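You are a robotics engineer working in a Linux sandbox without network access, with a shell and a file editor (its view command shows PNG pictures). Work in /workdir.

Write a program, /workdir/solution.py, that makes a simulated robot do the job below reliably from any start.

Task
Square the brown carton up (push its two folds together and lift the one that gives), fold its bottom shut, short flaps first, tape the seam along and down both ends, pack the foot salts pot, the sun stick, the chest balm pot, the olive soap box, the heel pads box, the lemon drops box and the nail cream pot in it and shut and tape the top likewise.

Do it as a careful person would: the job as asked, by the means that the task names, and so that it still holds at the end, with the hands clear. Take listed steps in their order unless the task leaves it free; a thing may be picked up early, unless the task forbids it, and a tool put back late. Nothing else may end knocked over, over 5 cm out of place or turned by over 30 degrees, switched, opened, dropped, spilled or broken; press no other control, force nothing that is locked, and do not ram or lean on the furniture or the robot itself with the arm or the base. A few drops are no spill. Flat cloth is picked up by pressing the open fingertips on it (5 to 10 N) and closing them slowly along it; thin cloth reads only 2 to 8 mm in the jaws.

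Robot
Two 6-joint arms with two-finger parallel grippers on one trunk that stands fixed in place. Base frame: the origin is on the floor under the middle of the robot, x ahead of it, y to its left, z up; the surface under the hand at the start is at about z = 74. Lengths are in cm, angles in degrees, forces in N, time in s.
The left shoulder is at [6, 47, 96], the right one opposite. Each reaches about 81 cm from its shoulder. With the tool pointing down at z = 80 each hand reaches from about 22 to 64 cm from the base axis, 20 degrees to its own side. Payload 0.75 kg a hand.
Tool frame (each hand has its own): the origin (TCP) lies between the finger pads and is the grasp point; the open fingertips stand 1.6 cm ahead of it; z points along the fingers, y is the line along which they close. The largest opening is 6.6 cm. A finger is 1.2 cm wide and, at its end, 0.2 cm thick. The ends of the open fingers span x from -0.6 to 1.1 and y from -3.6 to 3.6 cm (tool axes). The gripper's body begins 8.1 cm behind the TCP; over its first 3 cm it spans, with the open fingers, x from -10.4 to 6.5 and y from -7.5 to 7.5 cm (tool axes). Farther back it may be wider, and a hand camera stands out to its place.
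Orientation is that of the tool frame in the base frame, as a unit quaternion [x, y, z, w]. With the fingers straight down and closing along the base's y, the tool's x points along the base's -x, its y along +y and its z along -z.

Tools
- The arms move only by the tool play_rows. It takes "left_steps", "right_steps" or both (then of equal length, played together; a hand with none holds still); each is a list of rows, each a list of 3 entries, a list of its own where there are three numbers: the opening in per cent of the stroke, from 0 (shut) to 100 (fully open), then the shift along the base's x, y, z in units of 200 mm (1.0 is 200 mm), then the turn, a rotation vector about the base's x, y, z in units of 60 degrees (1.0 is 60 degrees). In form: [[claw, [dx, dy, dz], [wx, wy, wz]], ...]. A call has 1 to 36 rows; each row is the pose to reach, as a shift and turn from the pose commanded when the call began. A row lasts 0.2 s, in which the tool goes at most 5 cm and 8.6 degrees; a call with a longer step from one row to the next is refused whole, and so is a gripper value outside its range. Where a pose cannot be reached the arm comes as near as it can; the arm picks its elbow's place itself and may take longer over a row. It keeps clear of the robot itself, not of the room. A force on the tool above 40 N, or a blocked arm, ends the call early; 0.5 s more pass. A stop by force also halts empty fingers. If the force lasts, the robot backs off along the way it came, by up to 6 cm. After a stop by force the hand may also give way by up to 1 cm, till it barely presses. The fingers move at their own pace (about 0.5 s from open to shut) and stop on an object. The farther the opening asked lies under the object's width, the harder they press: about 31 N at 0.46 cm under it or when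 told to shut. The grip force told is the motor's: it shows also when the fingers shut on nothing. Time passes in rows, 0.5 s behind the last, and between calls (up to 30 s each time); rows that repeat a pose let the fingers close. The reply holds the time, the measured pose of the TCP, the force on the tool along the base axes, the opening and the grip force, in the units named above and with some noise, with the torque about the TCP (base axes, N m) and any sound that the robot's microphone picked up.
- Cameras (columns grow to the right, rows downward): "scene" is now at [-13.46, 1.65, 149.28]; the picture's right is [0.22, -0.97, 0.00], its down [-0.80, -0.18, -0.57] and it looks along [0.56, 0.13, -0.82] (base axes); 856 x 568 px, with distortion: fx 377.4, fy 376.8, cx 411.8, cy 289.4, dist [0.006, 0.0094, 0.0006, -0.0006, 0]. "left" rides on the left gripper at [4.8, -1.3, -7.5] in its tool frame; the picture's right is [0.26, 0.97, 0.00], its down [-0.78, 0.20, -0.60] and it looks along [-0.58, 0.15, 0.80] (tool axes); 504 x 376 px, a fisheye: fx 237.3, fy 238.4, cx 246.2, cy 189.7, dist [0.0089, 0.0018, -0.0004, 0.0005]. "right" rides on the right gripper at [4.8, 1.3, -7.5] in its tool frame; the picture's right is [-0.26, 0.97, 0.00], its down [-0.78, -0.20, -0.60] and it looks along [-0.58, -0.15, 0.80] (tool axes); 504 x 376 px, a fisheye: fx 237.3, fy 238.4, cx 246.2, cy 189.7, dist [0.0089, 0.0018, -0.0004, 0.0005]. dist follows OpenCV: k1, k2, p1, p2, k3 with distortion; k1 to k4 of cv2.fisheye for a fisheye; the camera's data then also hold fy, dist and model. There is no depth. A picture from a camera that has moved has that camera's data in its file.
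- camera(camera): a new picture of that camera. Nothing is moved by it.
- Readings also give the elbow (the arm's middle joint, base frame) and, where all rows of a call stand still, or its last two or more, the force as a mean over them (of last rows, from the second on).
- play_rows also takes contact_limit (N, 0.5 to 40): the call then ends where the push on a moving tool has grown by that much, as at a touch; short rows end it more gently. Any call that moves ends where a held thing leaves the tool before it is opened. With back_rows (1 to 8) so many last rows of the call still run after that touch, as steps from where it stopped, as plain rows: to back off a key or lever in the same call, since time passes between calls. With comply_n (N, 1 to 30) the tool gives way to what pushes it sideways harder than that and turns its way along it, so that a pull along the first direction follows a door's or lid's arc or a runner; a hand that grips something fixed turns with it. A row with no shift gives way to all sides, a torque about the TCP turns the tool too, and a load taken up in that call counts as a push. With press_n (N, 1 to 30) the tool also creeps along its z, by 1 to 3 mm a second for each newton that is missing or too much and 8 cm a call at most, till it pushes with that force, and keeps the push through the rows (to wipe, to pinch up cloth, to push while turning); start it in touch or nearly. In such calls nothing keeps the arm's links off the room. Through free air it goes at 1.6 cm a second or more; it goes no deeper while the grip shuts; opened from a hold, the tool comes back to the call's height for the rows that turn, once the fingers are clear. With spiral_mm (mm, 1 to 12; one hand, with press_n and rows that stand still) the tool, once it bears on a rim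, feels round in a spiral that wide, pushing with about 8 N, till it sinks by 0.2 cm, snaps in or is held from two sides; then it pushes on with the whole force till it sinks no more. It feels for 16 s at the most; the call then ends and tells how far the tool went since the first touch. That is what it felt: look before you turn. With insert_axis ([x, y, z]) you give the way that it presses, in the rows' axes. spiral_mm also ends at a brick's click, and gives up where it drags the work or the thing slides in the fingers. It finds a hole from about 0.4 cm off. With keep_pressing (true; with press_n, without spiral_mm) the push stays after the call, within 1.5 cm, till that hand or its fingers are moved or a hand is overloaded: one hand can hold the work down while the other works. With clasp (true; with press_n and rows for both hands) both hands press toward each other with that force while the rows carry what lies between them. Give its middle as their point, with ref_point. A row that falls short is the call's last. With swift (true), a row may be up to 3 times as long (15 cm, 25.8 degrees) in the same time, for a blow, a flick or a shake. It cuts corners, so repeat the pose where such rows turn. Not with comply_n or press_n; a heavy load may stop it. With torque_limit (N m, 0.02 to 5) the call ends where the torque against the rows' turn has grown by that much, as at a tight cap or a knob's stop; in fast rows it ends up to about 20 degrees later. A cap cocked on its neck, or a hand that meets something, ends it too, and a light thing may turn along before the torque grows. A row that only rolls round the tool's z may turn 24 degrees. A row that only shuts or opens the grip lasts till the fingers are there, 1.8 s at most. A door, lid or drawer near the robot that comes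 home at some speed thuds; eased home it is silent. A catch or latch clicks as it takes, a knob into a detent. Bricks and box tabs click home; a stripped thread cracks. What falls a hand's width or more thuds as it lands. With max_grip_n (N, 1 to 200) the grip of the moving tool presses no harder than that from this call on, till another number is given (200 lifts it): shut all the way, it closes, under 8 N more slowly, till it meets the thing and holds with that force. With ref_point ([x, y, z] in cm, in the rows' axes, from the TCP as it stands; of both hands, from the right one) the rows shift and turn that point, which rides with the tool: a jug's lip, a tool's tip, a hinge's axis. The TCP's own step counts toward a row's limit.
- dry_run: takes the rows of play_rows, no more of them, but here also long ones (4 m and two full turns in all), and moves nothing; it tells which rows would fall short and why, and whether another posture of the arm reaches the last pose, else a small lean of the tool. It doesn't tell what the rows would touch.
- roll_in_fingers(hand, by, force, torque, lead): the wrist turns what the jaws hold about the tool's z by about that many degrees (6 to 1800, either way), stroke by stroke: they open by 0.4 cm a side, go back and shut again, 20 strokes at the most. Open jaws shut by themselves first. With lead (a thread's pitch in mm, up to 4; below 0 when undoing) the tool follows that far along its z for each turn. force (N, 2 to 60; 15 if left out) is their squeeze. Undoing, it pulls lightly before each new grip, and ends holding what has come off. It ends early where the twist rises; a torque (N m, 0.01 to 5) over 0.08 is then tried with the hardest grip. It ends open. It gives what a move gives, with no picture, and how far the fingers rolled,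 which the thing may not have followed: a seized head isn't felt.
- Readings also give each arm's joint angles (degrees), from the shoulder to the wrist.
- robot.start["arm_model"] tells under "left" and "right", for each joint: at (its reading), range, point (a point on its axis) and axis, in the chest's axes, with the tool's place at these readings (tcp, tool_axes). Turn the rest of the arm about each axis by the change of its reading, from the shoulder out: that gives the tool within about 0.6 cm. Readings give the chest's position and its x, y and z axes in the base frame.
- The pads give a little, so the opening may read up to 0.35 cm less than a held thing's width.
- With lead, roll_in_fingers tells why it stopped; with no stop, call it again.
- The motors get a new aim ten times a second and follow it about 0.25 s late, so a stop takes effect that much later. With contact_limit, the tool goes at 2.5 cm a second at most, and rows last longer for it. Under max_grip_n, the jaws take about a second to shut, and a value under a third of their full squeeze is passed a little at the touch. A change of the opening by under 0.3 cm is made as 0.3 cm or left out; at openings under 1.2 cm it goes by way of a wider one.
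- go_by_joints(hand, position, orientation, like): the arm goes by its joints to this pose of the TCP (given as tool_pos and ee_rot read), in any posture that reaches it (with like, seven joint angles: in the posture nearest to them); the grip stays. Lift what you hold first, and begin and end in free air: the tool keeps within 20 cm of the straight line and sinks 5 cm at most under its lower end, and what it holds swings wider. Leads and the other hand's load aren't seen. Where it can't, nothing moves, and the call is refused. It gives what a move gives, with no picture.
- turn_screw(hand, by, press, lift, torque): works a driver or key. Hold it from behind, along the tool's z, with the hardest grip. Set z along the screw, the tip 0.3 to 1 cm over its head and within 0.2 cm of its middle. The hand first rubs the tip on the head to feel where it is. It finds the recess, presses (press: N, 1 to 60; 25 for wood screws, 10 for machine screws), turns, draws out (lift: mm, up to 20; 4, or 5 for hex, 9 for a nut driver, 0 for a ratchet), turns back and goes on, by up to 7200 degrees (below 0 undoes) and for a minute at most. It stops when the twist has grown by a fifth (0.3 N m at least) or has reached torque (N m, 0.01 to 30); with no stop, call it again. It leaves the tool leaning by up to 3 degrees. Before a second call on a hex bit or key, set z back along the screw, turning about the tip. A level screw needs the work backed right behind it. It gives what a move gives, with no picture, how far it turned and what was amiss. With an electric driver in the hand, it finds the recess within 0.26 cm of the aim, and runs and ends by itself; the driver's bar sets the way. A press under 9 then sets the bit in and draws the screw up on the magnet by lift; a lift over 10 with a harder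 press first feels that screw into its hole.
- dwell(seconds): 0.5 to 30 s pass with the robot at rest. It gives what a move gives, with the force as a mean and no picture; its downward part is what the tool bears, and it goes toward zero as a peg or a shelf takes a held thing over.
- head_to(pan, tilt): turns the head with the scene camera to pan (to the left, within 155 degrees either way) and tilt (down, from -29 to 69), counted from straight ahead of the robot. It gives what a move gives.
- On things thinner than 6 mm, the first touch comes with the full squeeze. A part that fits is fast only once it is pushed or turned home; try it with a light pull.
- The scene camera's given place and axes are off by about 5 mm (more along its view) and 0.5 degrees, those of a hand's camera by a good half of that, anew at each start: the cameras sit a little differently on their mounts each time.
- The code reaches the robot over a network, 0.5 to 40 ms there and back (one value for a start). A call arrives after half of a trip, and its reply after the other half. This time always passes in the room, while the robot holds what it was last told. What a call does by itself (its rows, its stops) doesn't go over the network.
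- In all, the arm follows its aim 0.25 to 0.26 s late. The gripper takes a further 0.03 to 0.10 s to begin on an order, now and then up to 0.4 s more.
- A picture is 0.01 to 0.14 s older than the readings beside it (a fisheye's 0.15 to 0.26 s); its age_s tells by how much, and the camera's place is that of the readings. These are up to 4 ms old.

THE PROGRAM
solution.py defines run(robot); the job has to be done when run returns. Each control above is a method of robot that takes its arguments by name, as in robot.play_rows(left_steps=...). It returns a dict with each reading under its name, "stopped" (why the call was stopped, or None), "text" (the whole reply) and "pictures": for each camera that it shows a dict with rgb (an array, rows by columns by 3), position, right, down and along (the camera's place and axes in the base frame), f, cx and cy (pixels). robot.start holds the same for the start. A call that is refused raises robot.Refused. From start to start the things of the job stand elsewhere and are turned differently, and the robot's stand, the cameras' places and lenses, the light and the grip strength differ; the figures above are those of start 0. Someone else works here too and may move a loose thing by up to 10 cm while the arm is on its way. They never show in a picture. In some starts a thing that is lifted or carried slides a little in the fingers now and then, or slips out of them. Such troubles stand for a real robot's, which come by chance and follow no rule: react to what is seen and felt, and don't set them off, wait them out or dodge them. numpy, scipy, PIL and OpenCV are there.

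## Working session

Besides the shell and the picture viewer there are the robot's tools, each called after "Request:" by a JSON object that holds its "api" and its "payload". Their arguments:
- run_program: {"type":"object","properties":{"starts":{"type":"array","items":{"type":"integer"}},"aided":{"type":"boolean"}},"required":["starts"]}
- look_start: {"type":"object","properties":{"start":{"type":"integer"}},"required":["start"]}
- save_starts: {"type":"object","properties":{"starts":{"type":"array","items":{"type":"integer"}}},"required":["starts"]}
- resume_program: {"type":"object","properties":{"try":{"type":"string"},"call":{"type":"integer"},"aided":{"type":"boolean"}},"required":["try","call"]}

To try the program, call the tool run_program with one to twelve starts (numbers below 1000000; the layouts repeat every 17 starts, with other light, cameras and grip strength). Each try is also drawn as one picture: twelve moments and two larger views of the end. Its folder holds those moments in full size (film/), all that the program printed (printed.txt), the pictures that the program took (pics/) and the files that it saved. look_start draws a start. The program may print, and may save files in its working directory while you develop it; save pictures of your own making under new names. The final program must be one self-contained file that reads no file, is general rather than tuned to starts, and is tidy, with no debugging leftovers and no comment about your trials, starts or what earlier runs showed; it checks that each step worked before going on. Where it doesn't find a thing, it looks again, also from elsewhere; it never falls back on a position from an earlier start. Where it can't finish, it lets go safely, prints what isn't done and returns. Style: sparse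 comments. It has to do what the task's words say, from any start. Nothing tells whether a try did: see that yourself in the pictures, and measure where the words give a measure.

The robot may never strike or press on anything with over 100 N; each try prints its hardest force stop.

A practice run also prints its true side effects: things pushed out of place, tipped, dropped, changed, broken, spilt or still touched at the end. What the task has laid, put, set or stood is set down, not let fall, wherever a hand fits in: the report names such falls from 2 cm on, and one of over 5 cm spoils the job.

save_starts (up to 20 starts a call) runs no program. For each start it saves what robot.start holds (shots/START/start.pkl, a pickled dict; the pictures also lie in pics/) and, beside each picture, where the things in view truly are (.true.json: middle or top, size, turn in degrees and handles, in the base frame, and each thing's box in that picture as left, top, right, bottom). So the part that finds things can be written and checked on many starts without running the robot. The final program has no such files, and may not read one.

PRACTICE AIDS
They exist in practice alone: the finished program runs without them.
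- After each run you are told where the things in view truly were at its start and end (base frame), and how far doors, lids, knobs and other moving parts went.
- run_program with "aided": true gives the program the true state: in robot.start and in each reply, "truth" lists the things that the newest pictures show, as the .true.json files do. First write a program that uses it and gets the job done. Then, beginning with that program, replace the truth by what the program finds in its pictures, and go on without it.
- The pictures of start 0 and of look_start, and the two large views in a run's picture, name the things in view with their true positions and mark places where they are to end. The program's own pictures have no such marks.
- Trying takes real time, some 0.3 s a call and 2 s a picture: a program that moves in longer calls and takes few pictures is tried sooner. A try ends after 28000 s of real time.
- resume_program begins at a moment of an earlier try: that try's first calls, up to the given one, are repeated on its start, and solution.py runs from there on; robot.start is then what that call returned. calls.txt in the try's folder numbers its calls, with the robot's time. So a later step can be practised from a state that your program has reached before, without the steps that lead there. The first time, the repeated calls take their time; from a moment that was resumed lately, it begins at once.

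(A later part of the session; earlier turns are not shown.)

View /workdir/v/fin_a.png

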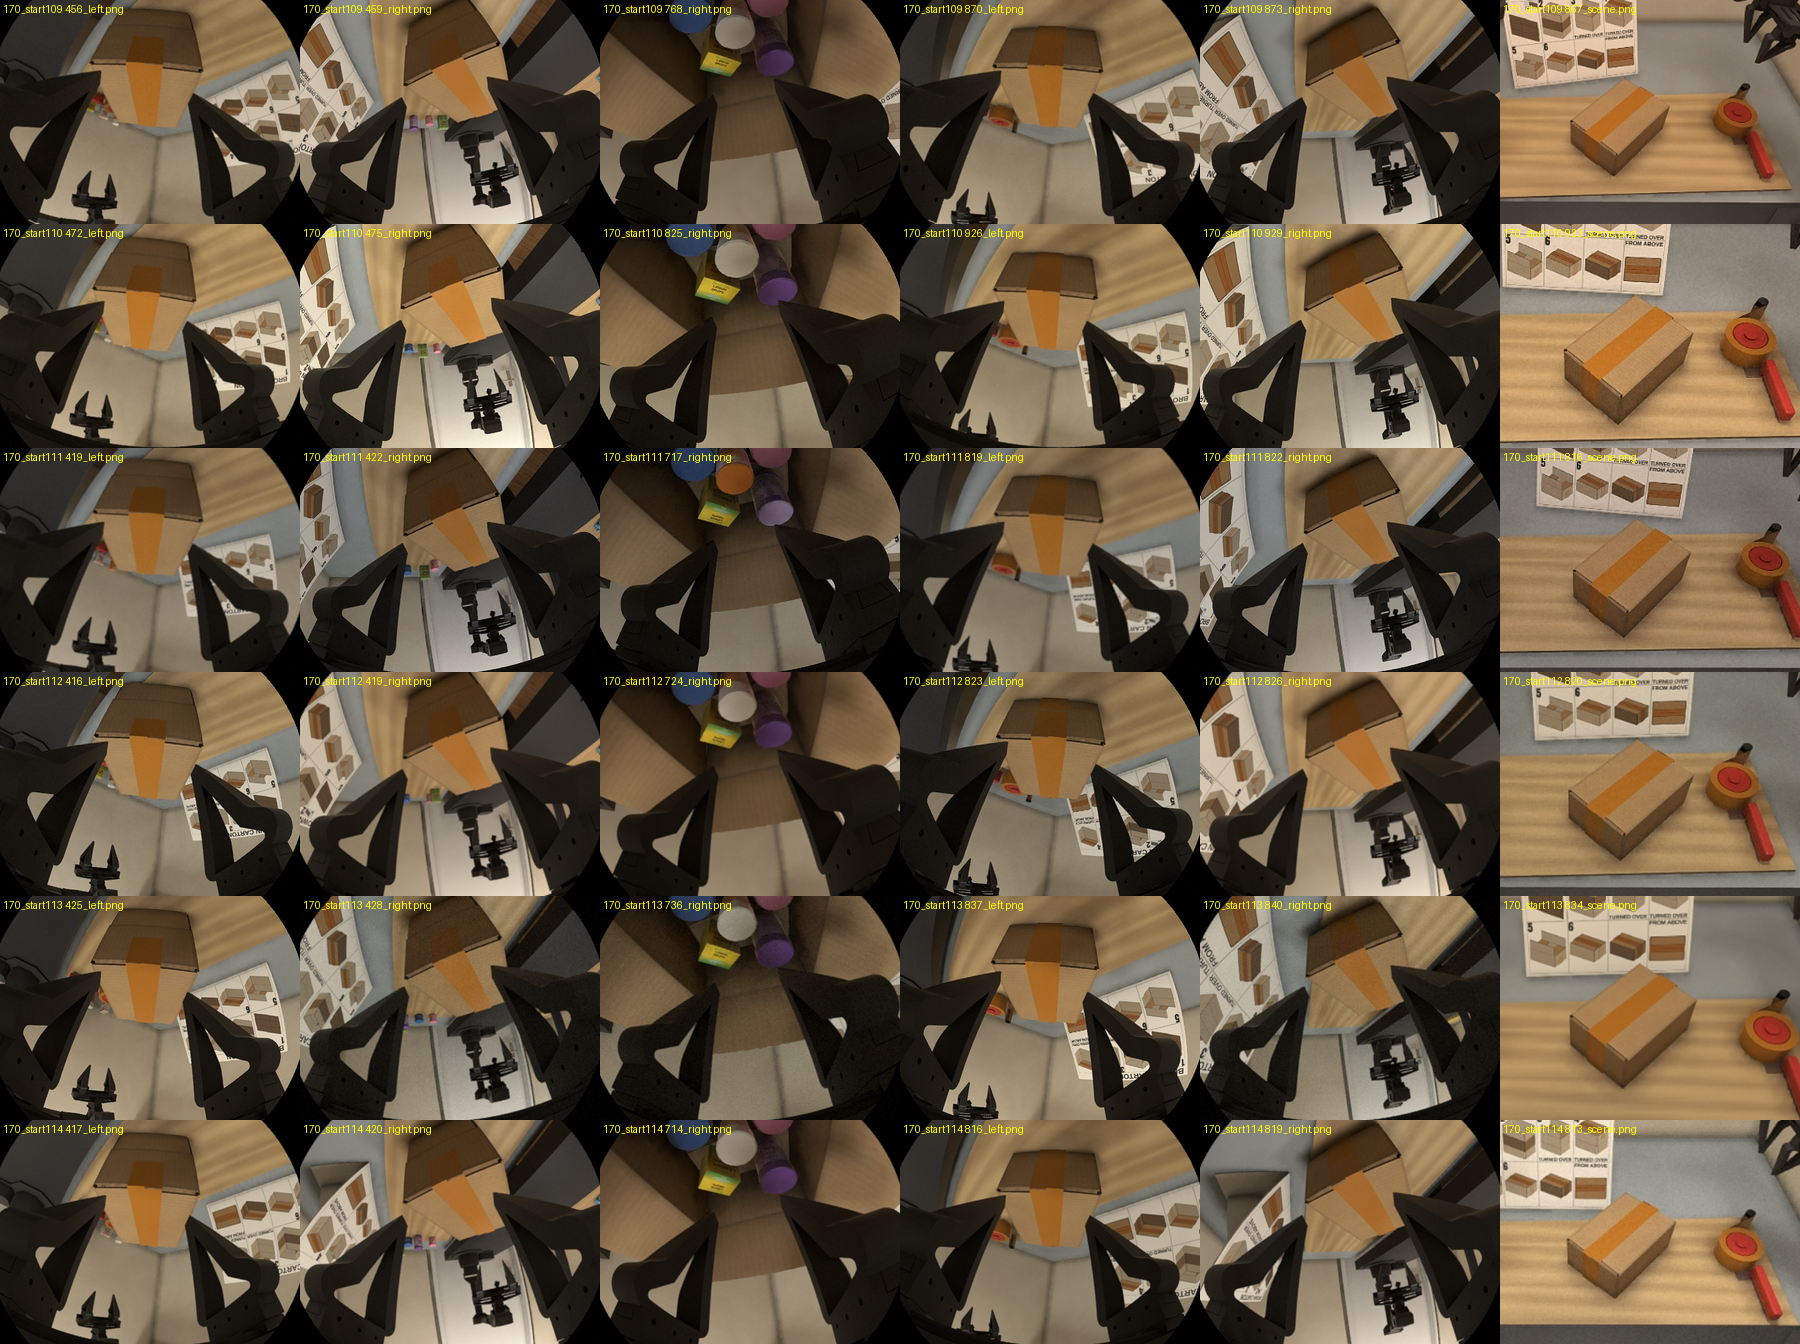

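View /workdir/v/fin_b.png

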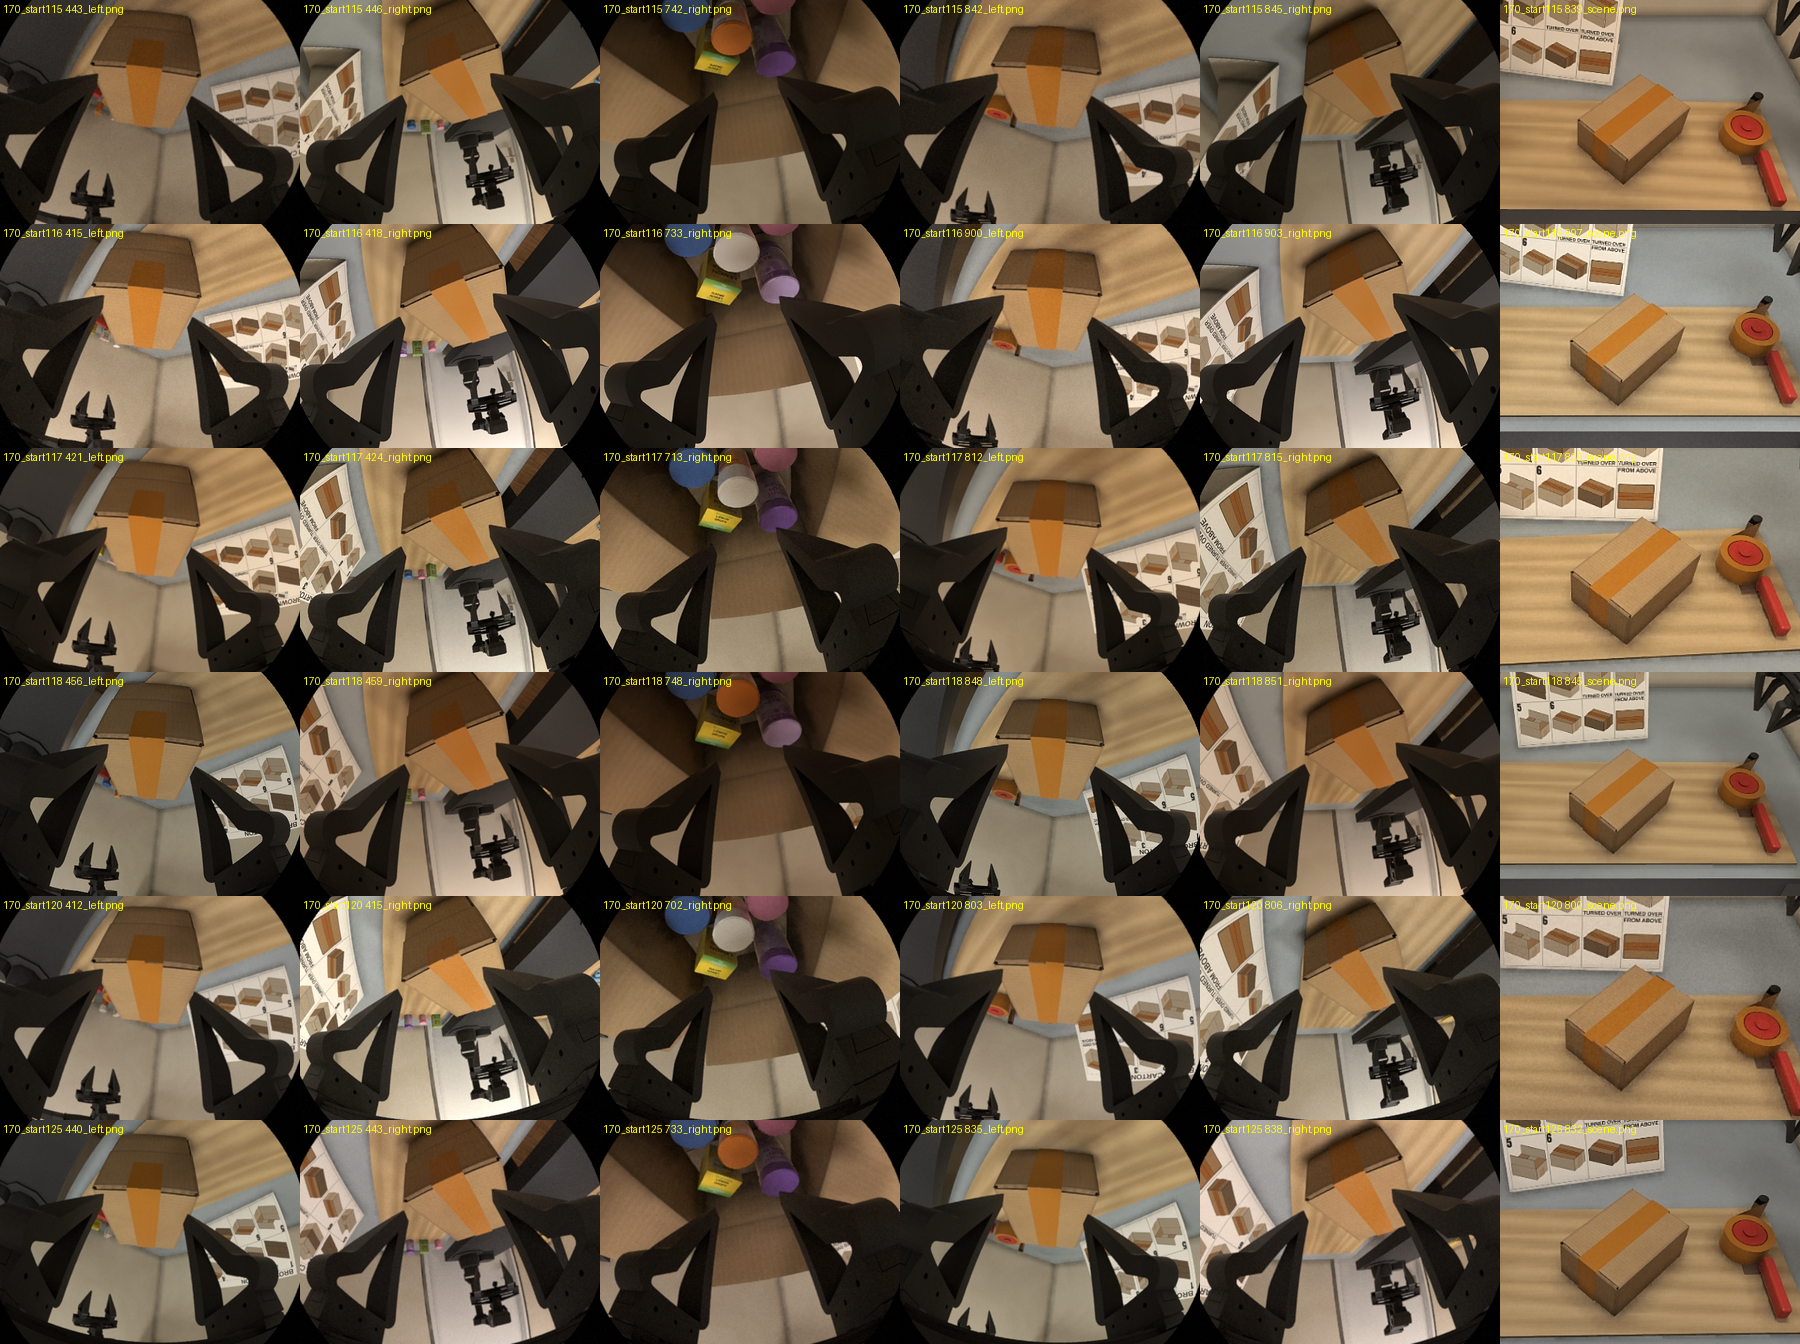

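```bash
cd /workdir && for d in runs/170_start*; do echo "== $d"; cat $d/printed.txt | cut -c1-200 | head -30; done; wc -l solution.py; grep -n -i -E "open\(|truth|\.save\(|imwrite|pickle|np\.load" solution.py | head; ls runs/170_start109
```

```text
== runs/170_start109
Once more: the chest balm pot is not where it was.
The carton is packed, shut and taped.
== runs/170_start110
Once more: the lemon drops box is not where it was.
Once more: the olive soap box slipped.
The carton is packed, shut and taped.
== runs/170_start111
The carton is packed, shut and taped.
== runs/170_start112
Once more: the heel pads box is not where it was.
The carton is packed, shut and taped.
== runs/170_start113
Once more: the chest balm pot is not where it was.
The carton is packed, shut and taped.
== runs/170_start114
Once more: the foot salts pot is not where it was.
The carton is packed, shut and taped.
== runs/170_start115
The carton is packed, shut and taped.
== runs/170_start116
Once more: the foot salts pot slipped.
The carton is packed, shut and taped.
== runs/170_start117
The carton is packed, shut and taped.
== runs/170_start118
The carton is packed, shut and taped.
== runs/170_start120
The carton is packed, shut and taped.
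== runs/170_start125
Once more: the right arm finds no way to [ 45. -53.  87.].
The carton is packed, shut and taped.
2834 solution.py
calls.txt
film
film.png
pics
printed.txt
solution.py
```

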